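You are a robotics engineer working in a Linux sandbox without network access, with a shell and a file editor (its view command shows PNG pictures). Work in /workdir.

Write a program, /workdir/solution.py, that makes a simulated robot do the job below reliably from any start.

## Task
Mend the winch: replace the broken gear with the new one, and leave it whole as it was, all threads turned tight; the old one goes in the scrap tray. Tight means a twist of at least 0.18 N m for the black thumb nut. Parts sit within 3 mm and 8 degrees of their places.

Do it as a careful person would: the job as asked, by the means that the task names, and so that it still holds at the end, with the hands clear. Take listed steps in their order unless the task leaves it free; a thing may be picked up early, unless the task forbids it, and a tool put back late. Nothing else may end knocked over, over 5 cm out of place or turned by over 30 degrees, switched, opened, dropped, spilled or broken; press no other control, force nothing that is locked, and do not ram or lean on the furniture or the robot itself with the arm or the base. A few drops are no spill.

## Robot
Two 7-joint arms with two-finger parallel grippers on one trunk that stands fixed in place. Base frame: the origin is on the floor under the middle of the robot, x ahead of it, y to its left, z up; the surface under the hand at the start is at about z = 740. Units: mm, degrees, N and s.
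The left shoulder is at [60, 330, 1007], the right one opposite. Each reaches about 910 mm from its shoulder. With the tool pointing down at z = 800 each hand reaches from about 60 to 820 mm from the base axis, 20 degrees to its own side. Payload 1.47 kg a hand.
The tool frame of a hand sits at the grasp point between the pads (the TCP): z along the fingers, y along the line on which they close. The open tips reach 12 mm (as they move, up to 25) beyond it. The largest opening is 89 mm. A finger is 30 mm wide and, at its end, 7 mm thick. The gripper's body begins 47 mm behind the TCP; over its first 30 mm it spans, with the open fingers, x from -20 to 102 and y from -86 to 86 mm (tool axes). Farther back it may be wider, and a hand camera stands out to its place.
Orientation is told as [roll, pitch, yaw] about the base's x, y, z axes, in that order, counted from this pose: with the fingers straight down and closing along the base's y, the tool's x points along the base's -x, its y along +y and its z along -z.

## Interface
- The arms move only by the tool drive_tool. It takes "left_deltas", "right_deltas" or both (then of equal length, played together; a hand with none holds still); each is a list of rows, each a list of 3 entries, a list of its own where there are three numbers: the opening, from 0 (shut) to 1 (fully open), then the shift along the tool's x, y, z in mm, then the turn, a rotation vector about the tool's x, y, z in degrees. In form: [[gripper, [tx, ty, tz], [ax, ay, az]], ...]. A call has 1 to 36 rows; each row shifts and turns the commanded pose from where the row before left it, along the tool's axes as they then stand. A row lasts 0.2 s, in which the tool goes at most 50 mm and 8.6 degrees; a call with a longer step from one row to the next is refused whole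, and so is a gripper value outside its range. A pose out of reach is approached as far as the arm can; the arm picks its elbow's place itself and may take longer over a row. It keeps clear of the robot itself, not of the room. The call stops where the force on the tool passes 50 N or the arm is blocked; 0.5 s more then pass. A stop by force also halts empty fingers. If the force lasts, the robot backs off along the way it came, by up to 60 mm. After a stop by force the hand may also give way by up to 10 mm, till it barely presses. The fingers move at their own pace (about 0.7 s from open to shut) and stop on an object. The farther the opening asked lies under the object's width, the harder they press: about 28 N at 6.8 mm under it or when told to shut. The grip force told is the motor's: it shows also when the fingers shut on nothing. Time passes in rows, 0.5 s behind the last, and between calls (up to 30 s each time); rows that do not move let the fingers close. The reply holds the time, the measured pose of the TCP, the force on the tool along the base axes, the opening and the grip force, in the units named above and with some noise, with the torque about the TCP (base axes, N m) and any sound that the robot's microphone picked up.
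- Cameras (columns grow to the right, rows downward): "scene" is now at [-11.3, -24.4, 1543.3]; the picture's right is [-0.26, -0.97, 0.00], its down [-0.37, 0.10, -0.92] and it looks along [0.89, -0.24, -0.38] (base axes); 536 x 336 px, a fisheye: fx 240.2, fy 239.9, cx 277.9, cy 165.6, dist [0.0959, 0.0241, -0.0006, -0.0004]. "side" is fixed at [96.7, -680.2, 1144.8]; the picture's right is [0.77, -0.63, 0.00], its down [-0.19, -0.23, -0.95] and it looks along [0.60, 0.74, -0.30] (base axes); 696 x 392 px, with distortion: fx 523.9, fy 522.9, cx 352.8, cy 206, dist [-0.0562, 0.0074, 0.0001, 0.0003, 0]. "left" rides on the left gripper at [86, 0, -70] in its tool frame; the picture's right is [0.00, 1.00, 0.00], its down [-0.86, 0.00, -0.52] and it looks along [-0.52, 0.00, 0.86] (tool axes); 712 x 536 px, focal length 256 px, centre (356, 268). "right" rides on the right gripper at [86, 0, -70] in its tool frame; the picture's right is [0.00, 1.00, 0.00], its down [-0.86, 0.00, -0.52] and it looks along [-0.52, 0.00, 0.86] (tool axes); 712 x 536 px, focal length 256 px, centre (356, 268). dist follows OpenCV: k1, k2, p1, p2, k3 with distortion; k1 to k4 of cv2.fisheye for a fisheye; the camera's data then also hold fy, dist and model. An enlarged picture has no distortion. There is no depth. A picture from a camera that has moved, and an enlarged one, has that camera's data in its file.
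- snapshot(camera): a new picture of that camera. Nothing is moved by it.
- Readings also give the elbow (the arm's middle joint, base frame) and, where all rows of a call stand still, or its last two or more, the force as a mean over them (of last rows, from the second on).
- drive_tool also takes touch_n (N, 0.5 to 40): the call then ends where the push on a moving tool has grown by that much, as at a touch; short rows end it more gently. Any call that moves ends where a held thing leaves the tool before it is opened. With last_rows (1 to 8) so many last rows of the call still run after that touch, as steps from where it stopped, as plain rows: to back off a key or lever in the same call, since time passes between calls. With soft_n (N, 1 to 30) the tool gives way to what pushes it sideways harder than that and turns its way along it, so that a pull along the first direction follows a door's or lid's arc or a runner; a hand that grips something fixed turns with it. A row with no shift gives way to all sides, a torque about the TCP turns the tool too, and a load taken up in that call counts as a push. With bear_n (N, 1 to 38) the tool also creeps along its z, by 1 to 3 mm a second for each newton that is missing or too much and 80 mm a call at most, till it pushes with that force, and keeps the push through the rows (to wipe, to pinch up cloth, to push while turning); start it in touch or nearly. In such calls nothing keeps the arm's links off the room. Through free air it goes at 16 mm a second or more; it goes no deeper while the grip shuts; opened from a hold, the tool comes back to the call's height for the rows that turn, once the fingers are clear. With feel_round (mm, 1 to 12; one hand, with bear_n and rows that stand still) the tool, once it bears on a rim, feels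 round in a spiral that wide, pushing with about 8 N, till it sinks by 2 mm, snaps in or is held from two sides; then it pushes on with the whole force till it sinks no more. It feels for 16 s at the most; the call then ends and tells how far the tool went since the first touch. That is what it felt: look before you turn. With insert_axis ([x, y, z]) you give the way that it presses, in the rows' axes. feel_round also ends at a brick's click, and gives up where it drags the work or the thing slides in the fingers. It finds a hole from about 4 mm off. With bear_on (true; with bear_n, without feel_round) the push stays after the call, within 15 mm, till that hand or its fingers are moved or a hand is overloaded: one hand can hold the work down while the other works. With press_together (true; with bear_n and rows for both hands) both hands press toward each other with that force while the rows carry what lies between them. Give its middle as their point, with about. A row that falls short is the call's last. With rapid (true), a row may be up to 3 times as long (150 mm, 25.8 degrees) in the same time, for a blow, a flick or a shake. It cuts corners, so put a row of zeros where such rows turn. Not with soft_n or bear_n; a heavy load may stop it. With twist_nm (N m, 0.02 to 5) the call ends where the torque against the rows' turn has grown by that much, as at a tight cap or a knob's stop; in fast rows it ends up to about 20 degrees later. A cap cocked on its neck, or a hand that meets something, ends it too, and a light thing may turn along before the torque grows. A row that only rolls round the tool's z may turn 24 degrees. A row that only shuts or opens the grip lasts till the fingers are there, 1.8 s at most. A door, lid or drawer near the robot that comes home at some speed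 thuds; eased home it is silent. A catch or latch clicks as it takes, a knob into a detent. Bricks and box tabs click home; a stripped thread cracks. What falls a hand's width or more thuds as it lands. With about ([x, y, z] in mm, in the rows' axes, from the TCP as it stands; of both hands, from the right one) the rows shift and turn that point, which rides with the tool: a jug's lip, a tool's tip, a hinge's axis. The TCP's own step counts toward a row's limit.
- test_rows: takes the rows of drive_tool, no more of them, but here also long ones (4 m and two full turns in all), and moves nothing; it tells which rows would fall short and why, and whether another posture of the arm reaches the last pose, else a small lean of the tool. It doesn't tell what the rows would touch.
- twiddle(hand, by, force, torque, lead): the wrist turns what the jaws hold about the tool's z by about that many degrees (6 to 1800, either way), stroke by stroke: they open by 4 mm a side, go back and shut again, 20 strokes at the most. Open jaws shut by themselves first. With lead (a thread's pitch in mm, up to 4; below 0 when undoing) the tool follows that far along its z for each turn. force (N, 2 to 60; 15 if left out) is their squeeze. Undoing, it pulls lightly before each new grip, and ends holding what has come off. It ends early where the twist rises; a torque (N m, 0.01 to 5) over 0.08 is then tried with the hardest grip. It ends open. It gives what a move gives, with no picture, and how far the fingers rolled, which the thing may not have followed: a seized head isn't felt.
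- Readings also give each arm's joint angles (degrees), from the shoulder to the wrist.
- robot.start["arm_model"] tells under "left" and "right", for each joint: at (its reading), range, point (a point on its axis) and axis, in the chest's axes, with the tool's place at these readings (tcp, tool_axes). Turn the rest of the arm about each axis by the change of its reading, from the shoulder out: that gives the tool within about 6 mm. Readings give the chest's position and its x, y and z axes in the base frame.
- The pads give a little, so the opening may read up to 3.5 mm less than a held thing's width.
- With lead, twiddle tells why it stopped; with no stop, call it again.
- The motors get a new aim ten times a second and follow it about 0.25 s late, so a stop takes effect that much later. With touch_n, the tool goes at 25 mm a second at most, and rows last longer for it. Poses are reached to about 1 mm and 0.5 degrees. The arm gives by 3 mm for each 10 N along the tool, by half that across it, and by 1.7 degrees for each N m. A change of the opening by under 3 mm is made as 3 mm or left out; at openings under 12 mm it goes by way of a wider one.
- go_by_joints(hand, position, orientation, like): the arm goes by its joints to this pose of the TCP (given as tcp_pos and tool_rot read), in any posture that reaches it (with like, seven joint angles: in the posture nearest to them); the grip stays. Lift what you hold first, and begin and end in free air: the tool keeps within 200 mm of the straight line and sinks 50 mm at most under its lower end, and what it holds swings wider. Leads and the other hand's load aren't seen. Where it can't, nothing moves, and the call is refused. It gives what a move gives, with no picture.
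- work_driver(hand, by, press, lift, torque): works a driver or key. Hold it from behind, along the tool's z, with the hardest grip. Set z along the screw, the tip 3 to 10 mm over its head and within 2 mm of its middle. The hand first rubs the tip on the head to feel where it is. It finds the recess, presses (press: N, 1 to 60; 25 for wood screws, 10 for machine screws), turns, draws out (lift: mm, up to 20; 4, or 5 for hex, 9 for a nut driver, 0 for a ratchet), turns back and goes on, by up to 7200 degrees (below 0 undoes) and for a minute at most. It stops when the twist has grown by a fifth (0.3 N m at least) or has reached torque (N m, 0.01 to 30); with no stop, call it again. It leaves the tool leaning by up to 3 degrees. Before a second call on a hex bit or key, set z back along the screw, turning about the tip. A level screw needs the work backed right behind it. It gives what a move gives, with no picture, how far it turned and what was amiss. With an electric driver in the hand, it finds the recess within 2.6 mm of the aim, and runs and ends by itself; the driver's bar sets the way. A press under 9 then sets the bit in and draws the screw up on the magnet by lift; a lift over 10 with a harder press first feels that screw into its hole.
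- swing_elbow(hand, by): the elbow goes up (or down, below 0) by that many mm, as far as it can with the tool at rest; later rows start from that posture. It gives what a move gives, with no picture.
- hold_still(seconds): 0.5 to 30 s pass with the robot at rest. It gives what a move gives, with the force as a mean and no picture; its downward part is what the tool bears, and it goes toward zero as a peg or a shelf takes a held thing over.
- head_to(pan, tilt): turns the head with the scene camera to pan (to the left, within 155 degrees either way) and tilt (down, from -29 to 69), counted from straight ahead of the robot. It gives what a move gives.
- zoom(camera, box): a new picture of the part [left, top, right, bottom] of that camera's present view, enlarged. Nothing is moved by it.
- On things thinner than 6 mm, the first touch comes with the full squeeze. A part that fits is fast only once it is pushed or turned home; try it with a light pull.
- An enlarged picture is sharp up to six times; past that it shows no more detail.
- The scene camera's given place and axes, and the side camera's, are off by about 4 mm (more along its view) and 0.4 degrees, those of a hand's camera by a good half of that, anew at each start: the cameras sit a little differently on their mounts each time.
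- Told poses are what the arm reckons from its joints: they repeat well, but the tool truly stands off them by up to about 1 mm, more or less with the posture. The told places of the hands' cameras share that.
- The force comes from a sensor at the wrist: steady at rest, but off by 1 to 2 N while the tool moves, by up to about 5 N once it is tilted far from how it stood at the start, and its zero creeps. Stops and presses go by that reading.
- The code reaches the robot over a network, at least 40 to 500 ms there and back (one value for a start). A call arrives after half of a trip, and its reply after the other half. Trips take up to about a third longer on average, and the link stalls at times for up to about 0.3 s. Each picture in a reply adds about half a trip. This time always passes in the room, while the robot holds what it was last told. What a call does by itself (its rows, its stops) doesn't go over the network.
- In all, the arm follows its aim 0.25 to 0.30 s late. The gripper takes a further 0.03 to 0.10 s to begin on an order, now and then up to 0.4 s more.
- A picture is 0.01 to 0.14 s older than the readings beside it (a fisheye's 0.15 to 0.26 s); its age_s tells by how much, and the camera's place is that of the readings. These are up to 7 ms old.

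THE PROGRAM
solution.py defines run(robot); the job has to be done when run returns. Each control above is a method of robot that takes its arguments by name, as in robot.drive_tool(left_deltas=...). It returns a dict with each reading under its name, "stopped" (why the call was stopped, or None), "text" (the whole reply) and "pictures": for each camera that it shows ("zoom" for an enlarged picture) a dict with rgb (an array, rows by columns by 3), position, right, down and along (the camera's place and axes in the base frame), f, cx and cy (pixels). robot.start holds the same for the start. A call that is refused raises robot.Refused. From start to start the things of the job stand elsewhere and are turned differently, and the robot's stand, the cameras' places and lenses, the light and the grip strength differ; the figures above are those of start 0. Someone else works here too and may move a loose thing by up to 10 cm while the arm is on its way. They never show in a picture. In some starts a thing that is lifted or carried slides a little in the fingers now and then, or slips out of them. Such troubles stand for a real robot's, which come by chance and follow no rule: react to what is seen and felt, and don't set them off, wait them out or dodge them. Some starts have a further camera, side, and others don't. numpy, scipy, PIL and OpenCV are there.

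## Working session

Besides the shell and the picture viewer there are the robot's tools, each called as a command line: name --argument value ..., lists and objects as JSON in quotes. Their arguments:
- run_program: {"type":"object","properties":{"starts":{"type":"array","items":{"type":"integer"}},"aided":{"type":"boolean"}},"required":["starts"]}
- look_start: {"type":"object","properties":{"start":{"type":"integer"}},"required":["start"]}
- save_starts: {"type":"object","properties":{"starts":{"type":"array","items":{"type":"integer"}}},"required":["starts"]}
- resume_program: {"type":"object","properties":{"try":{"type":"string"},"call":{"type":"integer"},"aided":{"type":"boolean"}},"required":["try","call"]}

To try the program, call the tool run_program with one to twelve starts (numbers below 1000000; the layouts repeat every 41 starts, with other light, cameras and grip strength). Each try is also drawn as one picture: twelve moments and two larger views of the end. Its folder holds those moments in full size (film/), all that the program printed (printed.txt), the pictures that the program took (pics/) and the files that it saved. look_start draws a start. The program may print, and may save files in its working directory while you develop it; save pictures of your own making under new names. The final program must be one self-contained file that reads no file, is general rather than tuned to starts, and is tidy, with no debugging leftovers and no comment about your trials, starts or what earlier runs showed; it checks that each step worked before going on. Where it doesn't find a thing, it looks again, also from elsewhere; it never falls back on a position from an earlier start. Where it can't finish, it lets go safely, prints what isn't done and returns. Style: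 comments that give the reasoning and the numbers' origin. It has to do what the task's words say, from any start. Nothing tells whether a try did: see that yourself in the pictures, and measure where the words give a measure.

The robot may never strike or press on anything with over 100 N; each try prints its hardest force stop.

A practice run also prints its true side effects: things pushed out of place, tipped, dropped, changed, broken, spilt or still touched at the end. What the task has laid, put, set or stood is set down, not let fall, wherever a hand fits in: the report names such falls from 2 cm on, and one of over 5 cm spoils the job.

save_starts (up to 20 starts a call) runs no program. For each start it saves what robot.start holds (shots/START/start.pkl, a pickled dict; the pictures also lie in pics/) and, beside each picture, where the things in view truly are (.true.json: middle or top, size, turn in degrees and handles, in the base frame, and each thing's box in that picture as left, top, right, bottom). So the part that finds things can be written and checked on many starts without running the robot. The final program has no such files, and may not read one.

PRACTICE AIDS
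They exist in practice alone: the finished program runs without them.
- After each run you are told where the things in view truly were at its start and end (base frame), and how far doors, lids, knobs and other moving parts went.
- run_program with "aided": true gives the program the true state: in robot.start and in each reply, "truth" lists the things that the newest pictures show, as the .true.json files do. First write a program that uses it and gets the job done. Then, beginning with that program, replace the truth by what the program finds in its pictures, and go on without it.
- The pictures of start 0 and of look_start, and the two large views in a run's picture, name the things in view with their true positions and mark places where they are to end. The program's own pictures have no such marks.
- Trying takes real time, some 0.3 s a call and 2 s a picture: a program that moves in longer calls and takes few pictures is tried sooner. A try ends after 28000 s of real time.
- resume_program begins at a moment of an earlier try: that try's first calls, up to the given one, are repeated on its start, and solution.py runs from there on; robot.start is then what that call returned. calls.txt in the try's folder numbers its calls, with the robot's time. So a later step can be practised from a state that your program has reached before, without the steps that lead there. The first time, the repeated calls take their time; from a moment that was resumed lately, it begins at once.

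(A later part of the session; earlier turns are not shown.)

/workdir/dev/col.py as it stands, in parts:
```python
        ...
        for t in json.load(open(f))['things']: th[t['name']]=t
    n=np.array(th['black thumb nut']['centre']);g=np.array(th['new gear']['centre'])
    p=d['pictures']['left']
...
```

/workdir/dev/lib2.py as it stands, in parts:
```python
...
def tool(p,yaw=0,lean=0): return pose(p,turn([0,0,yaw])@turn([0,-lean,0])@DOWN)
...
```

View /workdir/dev/m.png

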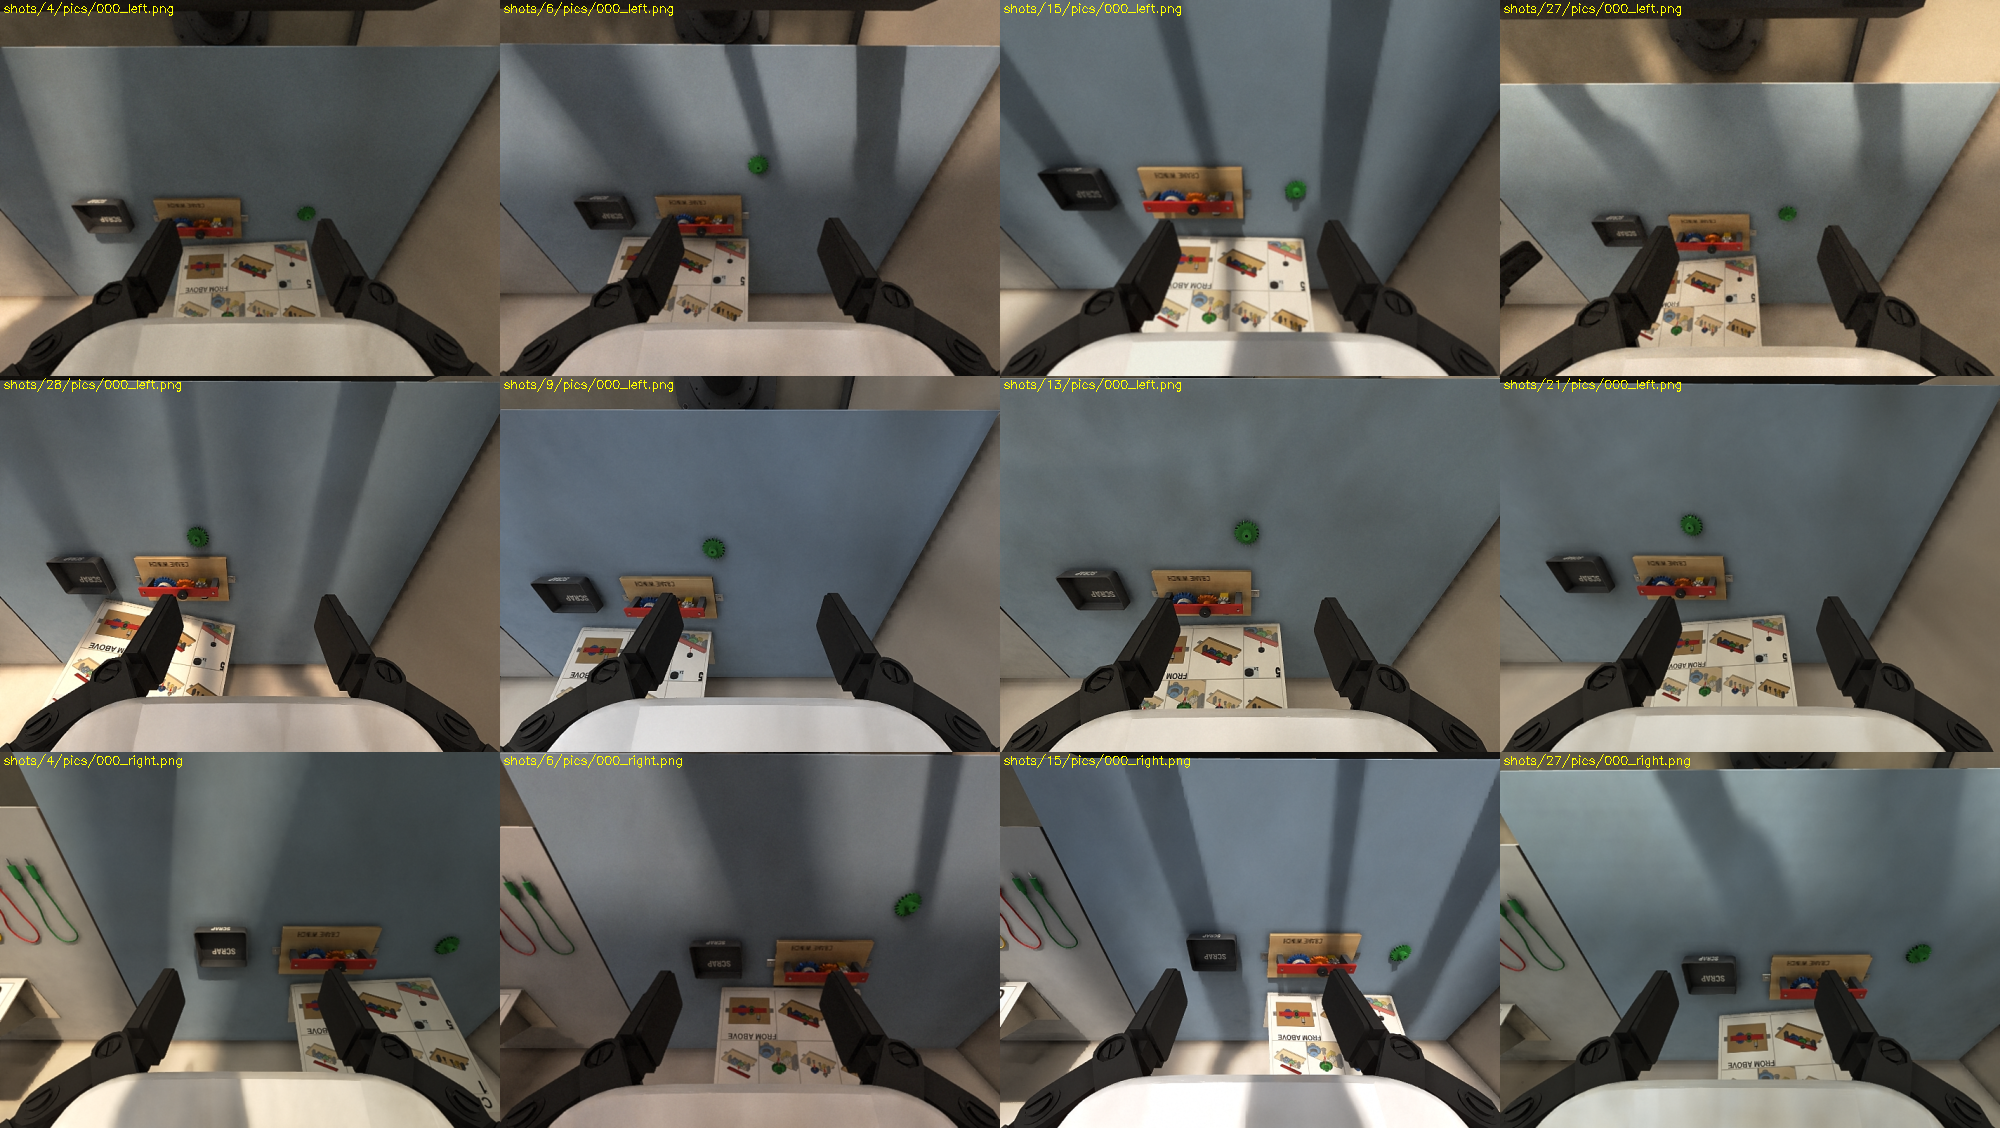

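```bash
mkdir -p /workdir/src; cd /workdir; cat > src/a_geom.py <<'EOF'
import cv2
import numpy as np
from scipy.spatial.transform import Rotation

# ---------------------------------------------------------------------------------------
# Poses: 4 x 4 matrices, mm and degrees
# ---------------------------------------------------------------------------------------

UP = np.array([0.0, 0.0, 1.0])
DOWN = np.diag([-1.0, 1.0, -1.0, 1.0])  # the tool's axes at roll = pitch = yaw = 0
inv = np.linalg.inv
norm = np.linalg.norm


def pose(position=(0, 0, 0), turn=(0, 0, 0)):
    """The pose with this position and rotation vector."""
    T = np.eye(4)
    T[:3, :3] = Rotation.from_rotvec(turn, degrees=True).as_matrix()
    T[:3, 3] = position
    return T


def spin(angle):
    return pose(turn=(0, 0, angle))


def shifted(T, by):
    return pose(by) @ T


def raised(T, height):
    return shifted(T, height * UP)


def nudged(T, change):
    """T shifted by change[:3] and turned about its own origin by change[3:], in outer axes."""
    result = pose(turn=change[3:]) @ T
    result[:3, 3] = T[:3, 3] + change[:3]
    return result


def apply(T, points):
    return np.asarray(points, float) @ T[:3, :3].T + T[:3, 3]


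def turn_between(A, B):
    """The rotation vector that leads from A to B, in A's axes."""
    return Rotation.from_matrix(A[:3, :3].T @ B[:3, :3]).as_rotvec(degrees=True)


def heading(vector):
    return np.degrees(np.arctan2(vector[1], vector[0]))


def tilt(T):
    return np.degrees(np.arccos(np.clip(T[2, 2], -1, 1)))


def wrapped(angle, period=360):
    return (angle + period / 2) % period - period / 2


EOF
cat > dev/v0.py <<'EOF'
import sys; sys.path.insert(0,'/workdir/src')
from a_geom import *

def box(x0, x1, y0, y1):
    return np.array([[x0, y0], [x1, y0], [x1, y1], [x0, y1]], float)

def disc(radius, sides=24):
    a = np.linspace(0, 2*np.pi, sides, endpoint=False)
    return radius*np.column_stack([np.cos(a), np.sin(a)])

def cog(teeth, flank):
    r, half = np.array(flank, float).T
    r = np.r_[r, r[::-1]]; a = np.r_[-half, half[::-1]]/r
    a = (a + 2*np.pi/teeth*np.arange(teeth)[:, None]).ravel(); r = np.tile(r, teeth)
    return np.column_stack([r*np.cos(a), r*np.sin(a)])

class Shape:
    def __init__(self, colour, *prisms, spacing=1.5):
        self.colour, self.prisms = colour, prisms
        edges = []
        for outline, low, high in prisms:
            corners = np.column_stack([outline, np.zeros(len(outline))])
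            sides = np.roll(corners, -1, 0) - corners
            normals = np.cross(sides, UP); normals /= norm(normals, axis=1)[:, None]
            for corner, side, normal, before in zip(corners, sides, normals, np.roll(normals, 1, 0)):
                lines = [(corner+low*UP, side, normal, -UP), (corner+high*UP, side, normal, UP)]
                if np.cross(before, normal)[2] > 0:
                    lines.append((corner+low*UP, (high-low)*UP, normal, before))
                for start, run, a, b in lines:
                    n = max(1, round(norm(run)/spacing))
                    edges += [(start+run*(i+0.5)/n, run, a, b) for i in range(n)]
        self.points, self.runs, self.face_a, self.face_b = np.array(edges).transpose(1, 0, 2)

def hsv(rgb):
    return np.moveaxis(cv2.cvtColor(np.ascontiguousarray(rgb, np.float32), cv2.COLOR_RGB2HSV), -1, 0)

COL = dict(red=(-20, 11, .45, 1), orange=(12, 33, .7, 1), wood=(22, 52, .25, .72), green=(85, 165, .33, 1), blue=(195, 235, .52, 1), pale=(-180,360,0,.22), black=(-180,360,0,.45))
def coloured(rgb, colour):
    h, s, v = hsv(rgb); h0, h1, s0, s1 = COL[colour]
    return ((h-h0) % 360 <= h1-h0) & (s >= s0) & (s <= s1)

def tip(w): return 25.2-55.6+np.sqrt(55.6**2-((w-18)/2)**2)

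class View:
    def __init__(self, pic, told_mount, mount, w):
        self.rgb = cv2.GaussianBlur(pic['rgb'].astype(np.float32), (0, 0), 0.7)
        self.f = pic['f']; self.centre = np.array([pic['cx'], pic['cy']])-0.5
        told = np.eye(4); told[:3] = np.column_stack([pic[k] for k in ('right', 'down', 'along', 'position')])
        self.tool = told@inv(told_mount); self.camera = self.tool@mount; self.w = w
        t = tip(w); h = w/2
        prisms = [(box(-16.5, 16.5, *sorted([s*(h-1.2), s*(h+o)])), z0, z1) for s in (1, -1) for o, z0, z1 in ((9, t-20, t+1.2), (17, t-45, t-15), (70, -55, t-40))]
        self.hidden = self.cover(prisms, inv(mount))
        self.hidden[max(0,int(self.centre[1]+0.62*self.f)):] = 1
    def pixels(self, p):
        return self.centre + self.f*p[..., :2]/np.maximum(p[..., 2:], 1)
    def cover(self, prisms, M):
        mask = np.zeros(self.rgb.shape[:2], np.uint8)
        for outline, low, high in prisms:
            a, b = (np.int32(np.round(16*self.pixels(apply(M, np.column_stack([outline, np.full(len(outline), z)]))))) for z in (low, high))
            for face in [a, b, *np.stack([a, np.roll(a, 1, 0), np.roll(b, 1, 0), b], 1)]:
                cv2.fillPoly(mask, [face], 1, shift=4)
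        return mask
    def at(self, image, px, outside=0):
        return cv2.remap(image, px.astype(np.float32), None, cv2.INTER_LINEAR, borderMode=cv2.BORDER_CONSTANT, borderValue=outside)
    def outline(self, shape, M, own=False):
        eye = inv(M)[:3, 3]; sight = shape.points-eye
        rim = ((sight*shape.face_a).sum(1) > 0) != ((sight*shape.face_b).sum(1) > 0)
        normal = np.cross(sight, shape.runs); normal *= np.sign((normal*(shape.face_a+shape.face_b)).sum(1))[:, None]
        n = (normal@M[:3, :3].T)[rim, :2]; n /= norm(n, axis=1)[:, None]+1e-9
        P = shape.points[rim]; c = apply(M, P); p = self.pixels(c)
        keep = (c[:, 2] > 20) & (self.at(self.cover(shape.prisms, M), (p+2*n)[None])[0] == 0)
        keep &= self.at(self.hidden*(not own), p[None], 1)[0] == 0
        return P[keep], p[keep], n[keep]
    def match(self, shape, M, reach, own=False):
        P, p, n = self.outline(shape, M, own)
        if not len(P): return P, p, n, np.zeros(0, bool)
        steps = np.arange(-np.ceil(reach)-3, np.ceil(reach)+3.1, 0.5)
        lines = p[:, None]+steps[:, None]*n[:, None]
        rgb = self.at(self.rgb, lines)
        inner, outer = rgb[:, :-8], rgb[:, 8:]
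        if shape.colour == 'black':
            border = coloured(inner, 'black') & (inner.max(2) < 0.72*outer.max(2))
        else:
            inside = coloured(rgb, shape.colour); border = inside[:, :-8] & ~inside[:, 8:]
        free = self.at(self.hidden*(not own), lines, 1) == 0
        border &= free[:, :-8] & free[:, 8:]
        slope = norm(rgb[:, 5:-3]-rgb[:, 3:-5], axis=2)
        left, mid, right = slope[:, :-2], slope[:, 1:-1], slope[:, 2:]
        s = steps[5:-5]
        merit = mid*(border[:, 1:-1] & (mid >= left) & (mid >= right))/(1+(s/reach)**2*2)
        i = np.arange(len(P)), merit.argmax(1)
        off = s[i[1]]+0.25*(right[i]-left[i])/np.maximum(2*mid[i]-left[i]-right[i], 1e-6)
        return P, p+off[:, None]*n, n, merit[i] > 0

def fit(pairs, place, spread, reaches=(8, 4, 2, 1), info=None):
    """pairs: (view, shape, own); place(x): camera-from-shape matrices"""
    spread = np.asarray(spread, float); x = np.zeros(len(spread))
    for reach in reaches:
        found = []
        for (view, shape, own), M in zip(pairs, place(x)):
            scale = view.f/max(norm(apply(M, shape.points.mean(0))), 60)
            P, q, n, ok = view.match(shape, M, max(2.0, reach*scale), own)
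            found.append((view, P[ok], q[ok], n[ok], len(P), max(0.6, reach*scale/4)))
        def misses(x):
            return np.concatenate([((v.pixels(apply(M, P))-q)*n).sum(1)/tol for (v, P, q, n, _, tol), M in zip(found, place(x))])
        r = misses(x)
        free = np.flatnonzero(spread)
        J = np.column_stack([(misses(x+0.01*e)-r)/0.01 for e in np.eye(len(x))[free]])
        step = np.zeros(len(free))
        for _ in range(6):
            w = 0.3/(1+(r+J@step)**2)**2 if _ else 0.3/(1+r**2)
            step = -np.linalg.solve(J.T@(w[:, None]*J)+np.diag(spread[free]**-2), J.T@(w*r)+x[free]/spread[free]**2)
        x[free] += step
    r = misses(x)
    if info is not None: info.update(found=found, r=r, cov=np.linalg.inv(J.T@(w[:, None]*J)+np.diag(spread[free]**-2)))
    return x, (np.abs(r) < 2).sum()/max(1, sum(f[4] for f in found))

# ---- dev helpers
import json, glob, pickle, os
def load(path):
    p = json.load(open(path[:-4]+'.json')); p['rgb'] = cv2.imread(path)[..., ::-1].copy(); return p
def toolpose(r, n):
    T = np.eye(4); T[:3, :3] = Rotation.from_euler('xyz', r[n+'_tool_rot'], degrees=True).as_matrix(); T[:3, 3] = r[n+'_tcp_pos']; return T@DOWN
def campose(pic):
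    T = np.eye(4); T[:3] = np.column_stack([pic[k] for k in ('right', 'down', 'along', 'position')]); return T
def draw(view, items, scale=2, crop=None):
    im = cv2.resize(np.clip(view.rgb*1.3, 0, 255).astype(np.uint8)[..., ::-1], None, fx=scale, fy=scale, interpolation=cv2.INTER_CUBIC)
    for shape, M, own in items:
        P, q, n, ok = view.match(shape, M, 3, own); p = view.pixels(apply(M, P))
        for a, b, o in zip(p, q, ok):
            cv2.circle(im, tuple(np.int32(np.round((a+.5)*scale-.5))), 1, (0, 255, 255) if o else (255, 0, 255), -1)
    return im
def runviews(run):
    st = pickle.load(open('/workdir/shots/%s/start.pkl' % run.split('start')[-1], 'rb'))
    told = {n: inv(toolpose(st, n))@campose(st['pictures'][n]) for n in ('left', 'right')}
    out = {}; metas = sorted(glob.glob(run+'/meta_*.pkl')); k = -1
    for f in sorted(glob.glob(run+'/pics/*.png')):
        i, cam = os.path.basename(f)[:-4].split('_')
        if i == '000' or cam in ('side', 'scene'): continue
        if cam != 'zoom': k += 1; hand = cam
        if k >= len(metas): break
        m = pickle.load(open(metas[k], 'rb'))
        out[int(i)] = dict(pic=load(f), hand=hand, w=m['last'][hand+'_grip_width'], truth={t['name']: t for t in m['truth']}, zoom=cam == 'zoom')
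    return told, out
EOF
cat > dev/t1.py <<'EOF'
from v0 import *
np.set_printoptions(precision=2, suppress=True, linewidth=200)
told, V = runviews('/workdir/runs/007_start0')
print(told['left'])
W = pose((646,0,740))
board = Shape('wood', (box(-80,80,-138,112),0,12), spacing=3)
plate = Shape('red', (box(-14,14,-116,90),56,62), spacing=2)
ims=[]
for i in (3,77,89,97,137,177):
    d=V[i]; v=View(d['pic'],told['left'],told['left'],d['w'])
    im=draw(v,[(board,inv(v.camera)@W,False),(plate,inv(v.camera)@W,False)],1)
    im[v.hidden>0]//=2
    im[...,0][v.hidden>0]+=60
    ims.append(im)
cv2.imwrite('/workdir/dev/m.png',np.vstack([np.hstack(ims[:3]),np.hstack(ims[3:])]))
EOF
cd dev; python3 t1.py
```

```text
[[  0.    -0.86  -0.52  85.9 ]
 [  1.     0.    -0.    -0.3 ]
 [  0.    -0.52   0.86 -70.6 ]
 [  0.     0.     0.     1.  ]]
```

View /workdir/dev/m.png

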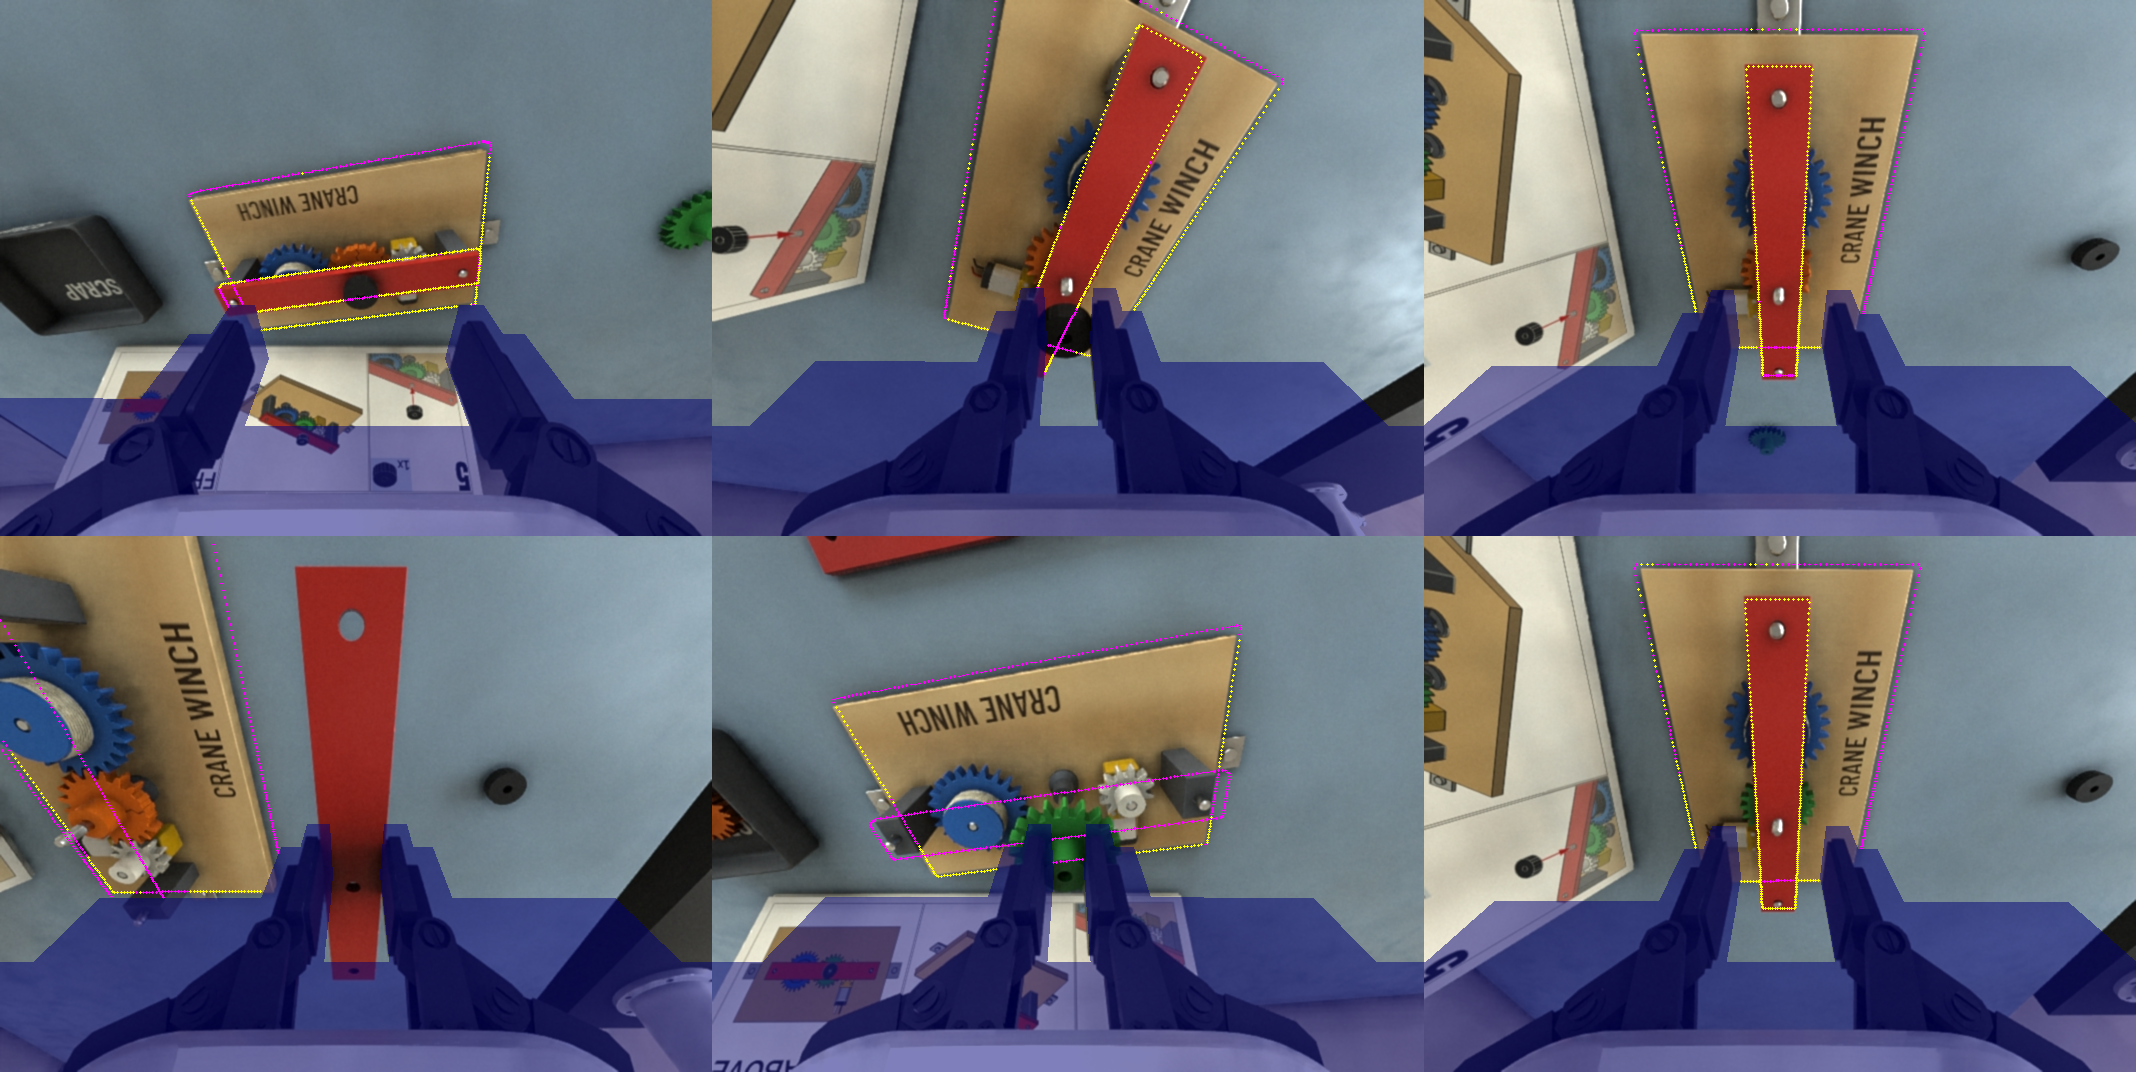

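```bash
cd /workdir/dev; cat > t2.py <<'EOF'
from v0 import *
np.set_printoptions(precision=3, suppress=True, linewidth=200)
N=np.eye(4); N[:3]=np.column_stack([[0,1,0],[-.856,0,-.517],[-.517,0,.856],[85.7,0,-70.2]])
A=[]
for s in range(30):
    st = pickle.load(open('/workdir/shots/%s/start.pkl' % s, 'rb'))
    for n in ('left','right'):
        M=inv(toolpose(st, n))@campose(st['pictures'][n]); A.append(np.r_[M[:3,3],turn_between(N,M),st['pictures'][n]['f']])
A=np.array(A); print(A.mean(0),A.std(0))
for run in ('007_start0','007_start13'):
    told,V=runviews('/workdir/runs/'+run); metas=sorted(glob.glob('/workdir/runs/'+run+'/meta_*.pkl')); B=[]
    for m,(i,d) in zip(metas,[x for x in V.items() if not x[1]['zoom']]):
        l=pickle.load(open(m,'rb'))['last']; M=inv(toolpose(l,d['hand']))@campose(d['pic']); B.append(np.r_[M[:3,3],turn_between(N,M)])
    B=np.array(B); print(B.mean(0),B.std(0),np.abs(B-B.mean(0)).max(0))
    print([(i,d['hand'][0],d['w'],d['zoom']) for i,d in V.items()])
    z=[(campose(d['pic'])-campose(V[i-1]['pic']))[:3,3] for i,d in V.items() if d['zoom']]; print(np.array(z).std(0))
EOF
python3 t2.py; python3 - <<'EOF'
import cv2,numpy as np
a=cv2.imread('/workdir/runs/007_start0/pics/129_zoom.png')[330:536,100:620]
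b=cv2.imread('/workdir/runs/007_start0/pics/185_zoom.png')[330:536,100:620]
c=cv2.imread('/workdir/runs/007_start0/pics/127_left.png')[285:491,100:620]
im=np.vstack([a,b,c]).astype(np.float32); im=np.clip(255*(im/140)**0.7,0,255).astype(np.uint8)
cv2.imwrite('/workdir/dev/m.png',cv2.resize(im,None,fx=2.5,fy=2.5,interpolation=cv2.INTER_CUBIC))
EOF
```

```text
[ 85.61   -0.024 -70.318   0.015   0.008   0.003 256.4  ] [0.37  0.334 0.184 0.053 0.048 0.05  0.   ]
[ 85.64    0.14  -70.392   0.009  -0.014   0.04 ] [0.401 0.305 0.308 0.038 0.047 0.041] [0.787 0.886 0.991 0.062 0.17  0.097]
[(3, 'l', 88.9, False), (77, 'l', 25.5, False), (78, 'l', 25.5, True), (81, 'l', 25.5, False), (86, 'l', 41.6, False), (89, 'l', 45.5, False), (94, 'l', 27.9, False), (97, 'l', 27.9, False), (102, 'l', 46.4, False), (107, 'r', 31.9, False), (108, 'r', 31.9, True), (114, 'r', 19.6, False), (115, 'r', 19.6, True), (117, 'r', 19.6, False), (123, 'r', 34.1, False), (127, 'l', 40.5, False), (128, 'l', 40.5, False), (129, 'l', 40.5, True), (133, 'l', 19.1, False), (134, 'l', 19.1, True), (137, 'l', 19.1, False), (138, 'l', 19.1, True), (140, 'l', 19.1, False), (141, 'l', 19.1, True), (162, 'l', 31.9, False), (163, 'l', 31.9, True), (165, 'l', 49.9, False), (170, 'l', 27.9, False), (172, 'l', 27.9, False), (177, 'l', 44.4, False), (179, 'l', 44.4, False), (184, 'l', 24.0, False), (185, 'l', 24.0, True), (187, 'l', 24.0, False), (188, 'l', 24.0, True), (190, 'l', 24.0, False), (195, 'l', 35.2, False), (207, 'l', 35.2, False), (267, 'l', 39.6, False)]
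[0.    0.054 0.07 ]
[ 85.368  -0.091 -70.414   0.008   0.026   0.034] [0.305 0.367 0.281 0.063 0.039 0.048] [0.89  0.699 0.787 0.125 0.095 0.106]
[(3, 'l', 88.8, False), (82, 'l', 24.7, False), (83, 'l', 24.7, True), (86, 'l', 24.7, False), (92, 'l', 42.0, False), (94, 'l', 46.1, False), (100, 'l', 28.1, False), (102, 'l', 28.1, False), (108, 'l', 46.3, False), (113, 'r', 31.7, False), (114, 'r', 31.7, True), (120, 'r', 19.2, False), (121, 'r', 19.2, True), (123, 'r', 19.2, False), (129, 'r', 34.3, False), (133, 'l', 40.3, False), (134, 'l', 40.3, False), (135, 'l', 40.3, True), (140, 'l', 0.0, False), (141, 'l', 0.0, True), (143, 'l', 0.0, False), (144, 'l', 0.0, True), (146, 'l', 0.0, False), (147, 'l', 0.0, True), (168, 'l', 31.9, False), (169, 'l', 31.9, True), (171, 'l', 49.9, False), (176, 'l', 28.1, False), (179, 'l', 28.1, False), (183, 'l', 44.4, False), (185, 'l', 44.4, False), (190, 'l', 24.7, False), (191, 'l', 24.7, True), (193, 'l', 24.7, False), (194, 'l', 24.7, True), (196, 'l', 24.7, False), (202, 'l', 35.3, False), (213, 'l', 35.3, False), (271, 'l', 40.1, False)]
[0.063 0.089 0.064]
```

View /workdir/dev/m.png

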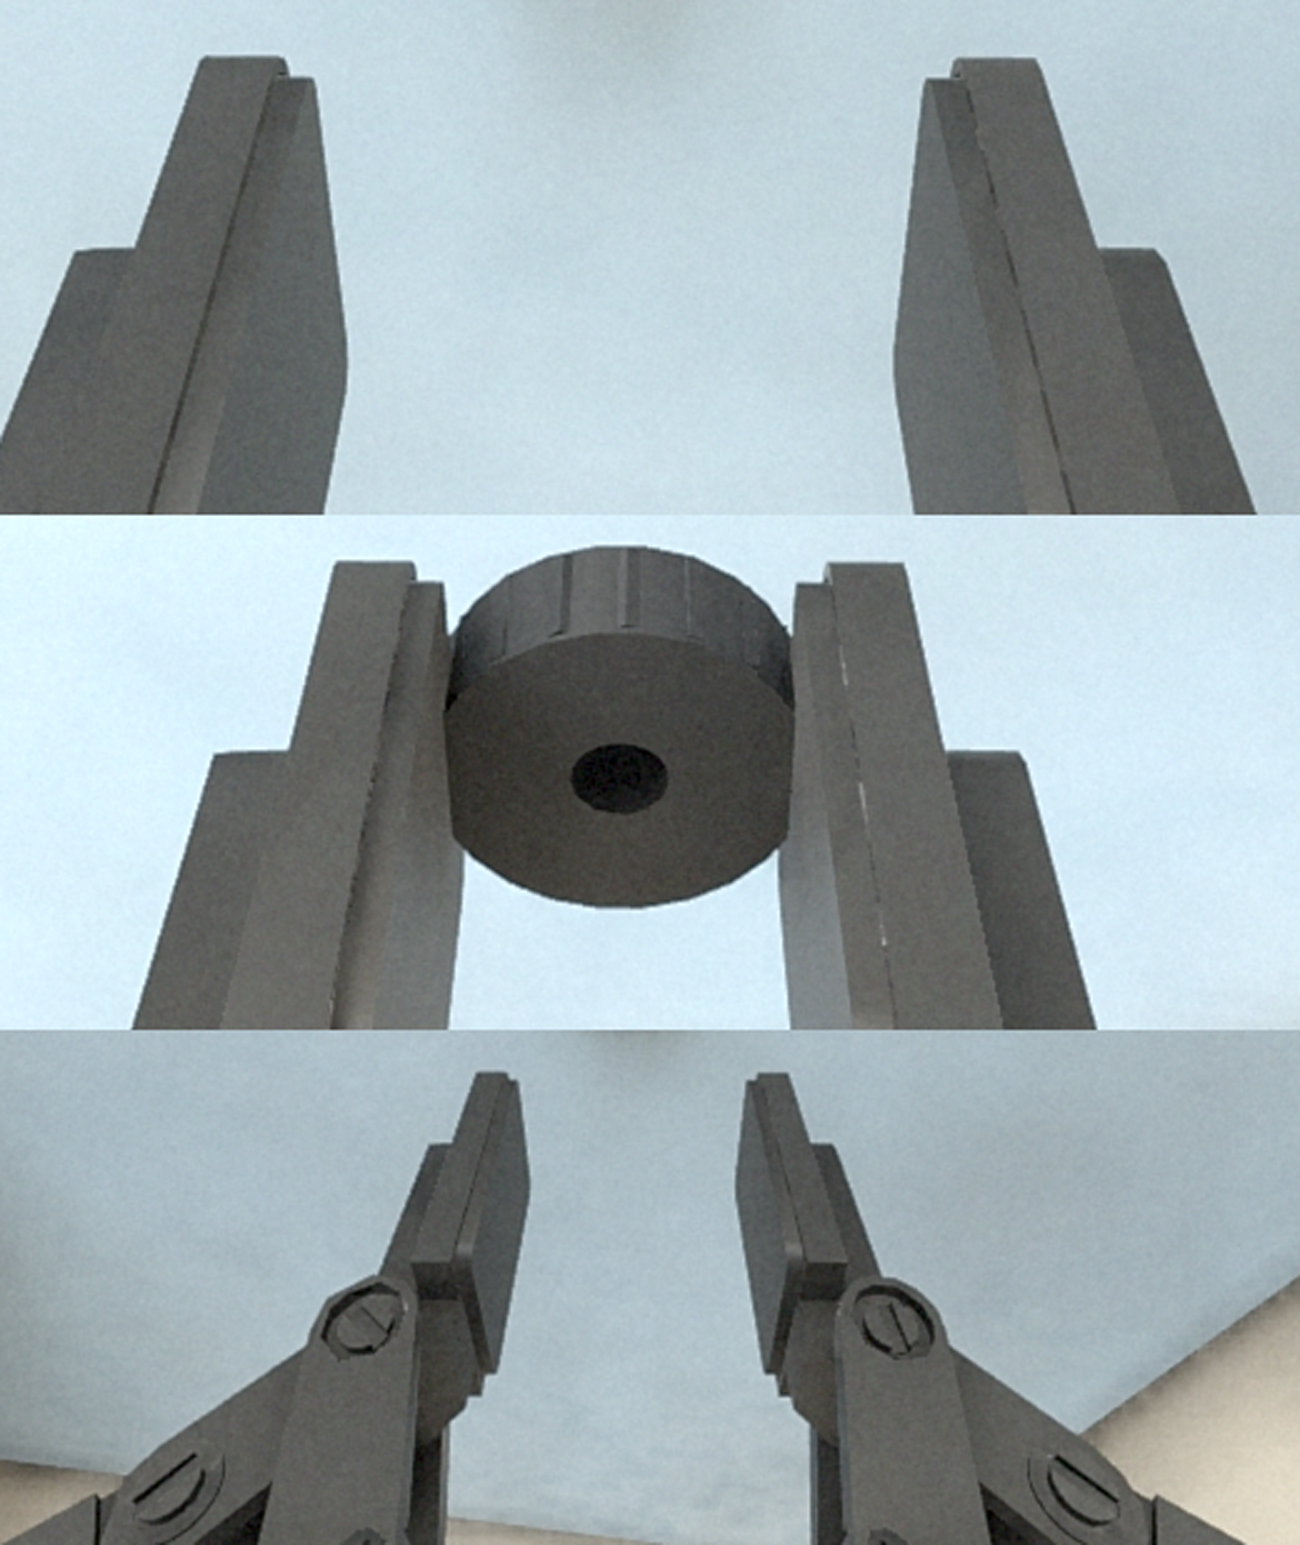

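```bash
cd /workdir/dev; cat > t3.py <<'EOF'
from v0 import *
np.set_printoptions(precision=2, suppress=True, linewidth=200)
N=np.eye(4); N[:3]=np.column_stack([[0,1,0],[-.8560,0,-.5170],[-.5170,0,.8560],[85.6,0,-70.3]])
board = Shape('wood', (box(-78,78,-136,110),0,12), spacing=4)
plate = Shape('red', (box(-14,14,-116,90),56,62), spacing=3)
for run,S,withplate in (('007_start0',(646,0),(3,77,89)),('007_start13',None,(3,82,94))):
  told,V=runviews('/workdir/runs/'+run); metas=sorted(glob.glob('/workdir/runs/'+run+'/meta_*.pkl'))
  S=V[3]['truth']['black thumb nut']['centre'][:2]; W=pose((*S,740))
  for mode in ('cam','tcp'):
    vs=[];pairs=[];idx=[]
    for m,(i,d) in zip(metas,[x for x in V.items() if not x[1]['zoom']]):
        if d['hand']!='left': continue
        v=View(d['pic'],N,N,d['w'])
        if mode=='tcp': v.tool=toolpose(pickle.load(open(m,'rb'))['last'],'left')
        if np.linalg.norm(v.tool[:2,3]-S)>60: continue
        vs.append(v); pairs.append((v,board,False)); idx.append(i)
        if i in withplate: pairs.append((v,plate,False))
    def place(x):
        m=nudged(N,x[:6]); A=np.diag([1+x[6]/156,1+x[7]/246,1+x[8]/12,1]); A[:2,3]=x[9:11]
        Wx=nudged(W,np.r_[x[11:14],0,0,x[14]])
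        return [inv(nudged(v.tool,np.r_[x[15+3*vs.index(v):18+3*vs.index(v)],0,0,0])@m)@Wx@(A if s is board else np.eye(4)) for v,s,_ in pairs]
    info={}
    x,q=fit(pairs,place,[3,3,3,.3,.3,.3,5,5,3,3,3,1,1,1,.2]+[.3]*3*len(vs),reaches=(8,4,2,1,1),info=info)
    print(run,mode,'mount',x[:6],'board size',np.array([156,246,12])+x[6:9],'centre',x[9:11]+[0,-13*(1+x[7]/246)],'winch',x[11:15],'q',round(q,2),'rms',np.median(np.abs(info['r']))*.6)
    D=x[15:].reshape(-1,3); print(D.std(0)); print(idx); print(D.T)
EOF
time python3 t3.py
```

```text
007_start0 cam mount [ 0.68  1.38  3.69  0.05 -0.12 -0.15] board size [149.75 244.49  12.24] centre [ -0.18 -12.72] winch [-0.93 -0.64  0.41 -0.02] q 0.9 rms 0.11357237327921113
[0.07 0.1  0.08]
[3, 77, 89, 94, 137, 140, 162, 172, 177, 187, 190, 195, 207, 267]
[[ 0.05  0.03 -0.04 -0.01 -0.05  0.01  0.02  0.01 -0.14  0.04 -0.02 -0.03  0.07  0.17]
 [ 0.06 -0.21  0.03 -0.22 -0.01  0.02  0.    0.1   0.07  0.02  0.05  0.18 -0.05  0.03]
 [ 0.11  0.01 -0.07 -0.04  0.03  0.18 -0.01 -0.03 -0.12 -0.1   0.    0.04  0.01 -0.06]]
007_start0 tcp mount [ 0.72  1.29  3.71  0.03 -0.1  -0.14] board size [149.84 244.65  11.98] centre [ -0.16 -12.69] winch [-0.46 -0.71  0.45  0.02] q 0.9 rms 0.12220212231414695
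[0.11 0.25 0.23]
[3, 77, 89, 94, 137, 140, 162, 172, 177, 187, 190, 195, 207, 267]
[[-0.16  0.03 -0.28 -0.02  0.01  0.01  0.11 -0.03  0.01 -0.02  0.16 -0.01  0.08  0.16]
 [ 0.11 -0.27  0.6  -0.19  0.12 -0.08 -0.21 -0.12  0.53 -0.   -0.17 -0.05 -0.05 -0.15]
 [-0.16  0.28 -0.7  -0.09  0.15  0.11  0.1  -0.05 -0.05  0.01  0.12  0.11 -0.08  0.21]]
007_start13 cam mount [ 1.27  1.96  0.61 -0.01 -0.21  0.  ] board size [149.66 244.37  12.13] centre [ -0.06 -12.7 ] winch [ 0.05  0.04  0.08 -0.05] q 0.89 rms 0.11064780487623128
[0.09 0.28 0.2 ]
[3, 82, 94, 100, 143, 146, 168, 179, 183, 193, 196, 202, 213, 271]
[[ 0.14 -0.14  0.01 -0.09 -0.   -0.21  0.05 -0.01  0.07  0.09 -0.03  0.06 -0.    0.07]
 [-0.27 -0.58 -0.36 -0.47  0.05  0.08  0.22  0.37  0.12  0.14  0.06  0.2   0.19  0.24]
 [ 0.35  0.32  0.15  0.36  0.01 -0.09 -0.02 -0.05 -0.1  -0.15 -0.18 -0.21 -0.21 -0.18]]
007_start13 tcp mount [ 1.21  1.9   0.5  -0.04 -0.23  0.03] board size [149.52 244.11  12.35] centre [ -0.07 -12.87] winch [ 0.04 -0.19  0.08 -0.05] q 0.89 rms 0.13207423427052906
[0.15 0.31 0.18]
[3, 82, 94, 100, 143, 146, 168, 179, 183, 193, 196, 202, 213, 271]
[[ 0.03 -0.08 -0.11  0.16 -0.15  0.03 -0.1  -0.17  0.02 -0.1   0.18 -0.09 -0.03  0.4 ]
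 [-0.35 -0.78 -0.11 -0.36  0.13 -0.    0.3   0.09  0.11  0.22  0.07  0.24 -0.    0.46]
 [ 0.26  0.46  0.04 -0.08 -0.02 -0.02 -0.1   0.02 -0.04 -0.08 -0.11 -0.32 -0.09  0.08]]
real	0m2.845s
user	0m4.116s
sys	0m0.183s
```

```bash
cd /workdir/dev; cat > t4.py <<'EOF'
from v0 import *
from scipy.optimize import least_squares
np.set_printoptions(precision=2, suppress=True, linewidth=200)
N=np.eye(4); N[:3]=np.column_stack([[0,1,0],[-.8560,0,-.5170],[-.5170,0,.8560],[85.6,0,-70.3]])
board = Shape('wood', (box(-74.8,74.8,-135,109.5),0,12), spacing=4)
plate = Shape('red', (box(-14,14,-116,90),56,62), spacing=3)
MOUNT={}
for run in ('007_start0','007_start1','007_start2','007_start13','007_start26'):
    told,V=runviews('/workdir/runs/'+run)
    S=V[3]['truth']['black thumb nut']['centre'][:2]; W=pose((*S,740))
    ks=[i for i,d in V.items() if not d['zoom']]; hand=V[3]['hand']; withplate=[ks[0],ks[1],ks[4]]
    vs=[];pairs=[]
    for i in ks:
        d=V[i]
        if d['hand']!=hand: continue
        v=View(d['pic'],N,N,d['w'])
        if np.linalg.norm(v.tool[:2,3]-S)>60: continue
        vs.append(v); pairs.append((v,board,False))
        if i in withplate: pairs.append((v,plate,False))
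    def place(x):
        m=nudged(N,x[:6]); Wx=nudged(W,np.r_[x[6:9],0,0,x[9]])
        return [inv(nudged(v.tool,np.r_[x[10+3*vs.index(v):13+3*vs.index(v)],0,0,0])@m)@Wx for v,s,_ in pairs]
    x,q=fit(pairs,place,[3,3,3,.3,.3,.3,1,1,.01,.2]+[.2]*3*len(vs),reaches=(8,4,2,1,1))
    print(run,hand,len(vs),'mount',x[:6],'winch',x[6:10],round(q,2)); MOUNT[run]=(hand,nudged(N,x[:6]))
pickle.dump(MOUNT,open('mounts.pkl','wb'))
# fingers: per view, fit shift of a nominal finger model, outer and pad blocks separately
def fingers(w,out=7.2,pad=2,xh=15,xp=14,zp=0.5):
    t=tip(w);h=w/2
    return Shape('black',*[(box(-x,x,*sorted([s*(h+a),s*(h+b)])),t-z0,t-z1) for s in(1,-1) for x,a,b,z0,z1 in((xh,pad,out,35,0),(xp,0,pad,35,zp))],spacing=1)
ims=[]
for run,(hand,m) in MOUNT.items():
    told,V=runviews('/workdir/runs/'+run)
    for i,d in V.items():
        if d['hand']!=hand or not(d['w']>30 or d['w']<1): continue
        v=View(d['pic'],N,m,d['w']); F=fingers(d['w'])
        x,q=fit([(v,F,True)],lambda x:[inv(m)@pose(x)],[3,3,3],reaches=(3,2,1,1))
        print(run,i,d['zoom'],d['w'],x,round(q,2))
        if run=='007_start0' and i in(129,3): ims.append(draw(v,[(F,inv(m)@pose(x),True)],2)[560:])
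cv2.imwrite('m.png',np.vstack(ims))
EOF
time python3 t4.py
```

```text
007_start0 left 14 mount [ 0.72  1.7   4.46  0.12 -0.13 -0.17] winch [-1.18 -0.59  0.   -0.  ] 0.9
007_start1 left 7 mount [-1.98  1.58  2.   -0.03  0.05  0.09] winch [ 1.17 -0.28  0.    0.03] 0.87
007_start2 left 7 mount [-2.77 -3.3  -0.01 -0.22 -0.14 -0.11] winch [-0.08  0.08 -0.   -0.03] 0.89
007_start13 left 14 mount [ 1.32  2.21  0.86  0.03 -0.22  0.03] winch [-0.05  0.1   0.   -0.07] 0.89
007_start26 left 4 mount [-1.01 -3.15 -0.13  0.17 -0.01  0.08] winch [ 0.3   0.59  0.   -0.02] 0.91
007_start0 3 False 88.9 [0.38 0.24 0.5 ] 0.44
007_start0 86 False 41.6 [ 0.08  0.42 -1.24] 0.62
007_start0 89 False 45.5 [ 0.21  0.45 -1.33] 0.58
007_start0 102 False 46.4 [-0.13  0.42 -0.99] 0.62
007_start0 127 False 40.5 [-0.21  0.38 -0.9 ] 0.62
007_start0 128 False 40.5 [-0.23  0.39 -0.84] 0.61
007_start0 129 True 40.5 [-0.11  0.36 -0.64] 0.79
007_start0 162 False 31.9 [ 0.46  0.41 -1.78] 0.59
007_start0 163 True 31.9 [ 0.41  0.4  -1.46] 0.73
007_start0 165 False 49.9 [ 0.14  0.44 -1.29] 0.62
007_start0 177 False 44.4 [-0.07  0.43 -0.89] 0.59
007_start0 179 False 44.4 [-0.02  0.38 -0.96] 0.62
007_start0 195 False 35.2 [ 0.4   0.44 -1.56] 0.46
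007_start0 207 False 35.2 [ 0.31  0.44 -1.62] 0.49
007_start0 267 False 39.6 [ 0.01  0.42 -1.11] 0.61
007_start1 3 False 88.7 [-0.25 -0.08 -1.15] 0.49
007_start1 91 False 42.0 [ 0.1  -0.06 -1.44] 0.64
007_start1 94 False 46.1 [-0.03 -0.03 -1.03] 0.47
007_start1 107 False 46.4 [-0.21 -0.04 -0.81] 0.62
007_start1 131 False 40.3 [-0.03 -0.06 -1.09] 0.62
007_start1 132 False 40.3 [-0.03 -0.05 -1.09] 0.62
007_start1 133 True 40.3 [ 0.02 -0.05 -0.98] 0.75
007_start1 167 False 31.6 [ 0.13 -0.05 -1.41] 0.6
007_start1 168 True 31.6 [ 0.15 -0.03 -1.23] 0.72
007_start1 170 False 49.6 [-0.07 -0.04 -1.07] 0.61
007_start2 3 False 88.9 [-0.39  0.13 -1.16] 0.49
007_start2 71 False 42.5 [-0.19  0.11 -1.06] 0.6
007_start2 73 False 46.4 [-0.09  0.09 -1.29] 0.6
007_start2 87 False 46.4 [-0.31  0.13 -1.02] 0.63
007_start2 112 False 40.6 [-0.55  0.1  -0.52] 0.62
007_start2 113 False 40.6 [-0.46  0.1  -0.55] 0.62
007_start2 114 True 40.6 [-0.58  0.09 -0.41] 0.73
007_start2 147 False 31.6 [ 0.36  0.11 -1.94] 0.6
007_start2 148 True 31.6 [ 0.33  0.12 -1.72] 0.7
007_start2 150 False 49.5 [ 0.3   0.09 -1.73] 0.63
007_start13 3 False 88.8 [0.39 0.06 0.42] 0.37
007_start13 92 False 42.0 [-0.14  0.31 -1.15] 0.63
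007_start13 94 False 46.1 [-0.36  0.36 -1.02] 0.5
007_start13 108 False 46.3 [-0.16  0.34 -1.27] 0.62
007_start13 133 False 40.3 [-0.05  0.33 -1.35] 0.63
007_start13 134 False 40.3 [-0.01  0.33 -1.42] 0.63
007_start13 135 True 40.3 [ 0.14  0.31 -1.35] 0.77
007_start13 140 False 0.0 [-3.42 -0.23  2.93] 0.27
007_start13 141 True 0.0 [-0.89 -0.67 -0.36] 0.31
007_start13 143 False 0.0 [-0.88 -0.67 -0.62] 0.27
007_start13 144 True 0.0 [-0.89 -0.68 -0.35] 0.31
007_start13 146 False 0.0 [-0.98 -0.65 -0.25] 0.26
007_start13 147 True 0.0 [-0.89 -0.67 -0.36] 0.3
007_start13 168 False 31.9 [ 0.24  0.35 -1.82] 0.52
007_start13 169 True 31.9 [ 0.33  0.34 -1.77] 0.61
007_start13 171 False 49.9 [-0.12  0.33 -1.21] 0.62
007_start13 183 False 44.4 [-0.12  0.35 -1.1 ] 0.52
007_start13 185 False 44.4 [-0.27  0.31 -1.01] 0.62
007_start13 202 False 35.3 [-0.22  0.37 -2.55] 0.3
007_start13 213 False 35.3 [-0.65  0.31 -2.53] 0.28
007_start13 271 False 40.1 [-0.2   0.33 -1.16] 0.58
007_start26 3 False 88.9 [ 0.06 -0.09  0.22] 0.39
007_start26 82 False 41.4 [ 0.46  0.24 -1.94] 0.63
007_start26 85 False 45.6 [ 0.05  0.25 -1.31] 0.59
007_start26 99 False 46.4 [-0.29  0.24 -0.89] 0.63
007_start26 123 False 40.3 [-0.11  0.24 -1.12] 0.62
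007_start26 124 False 40.3 [-0.11  0.24 -1.1 ] 0.63
007_start26 125 True 40.3 [-0.11  0.23 -1.08] 0.75
real	0m7.119s
user	0m7.650s
sys	0m0.334s
```

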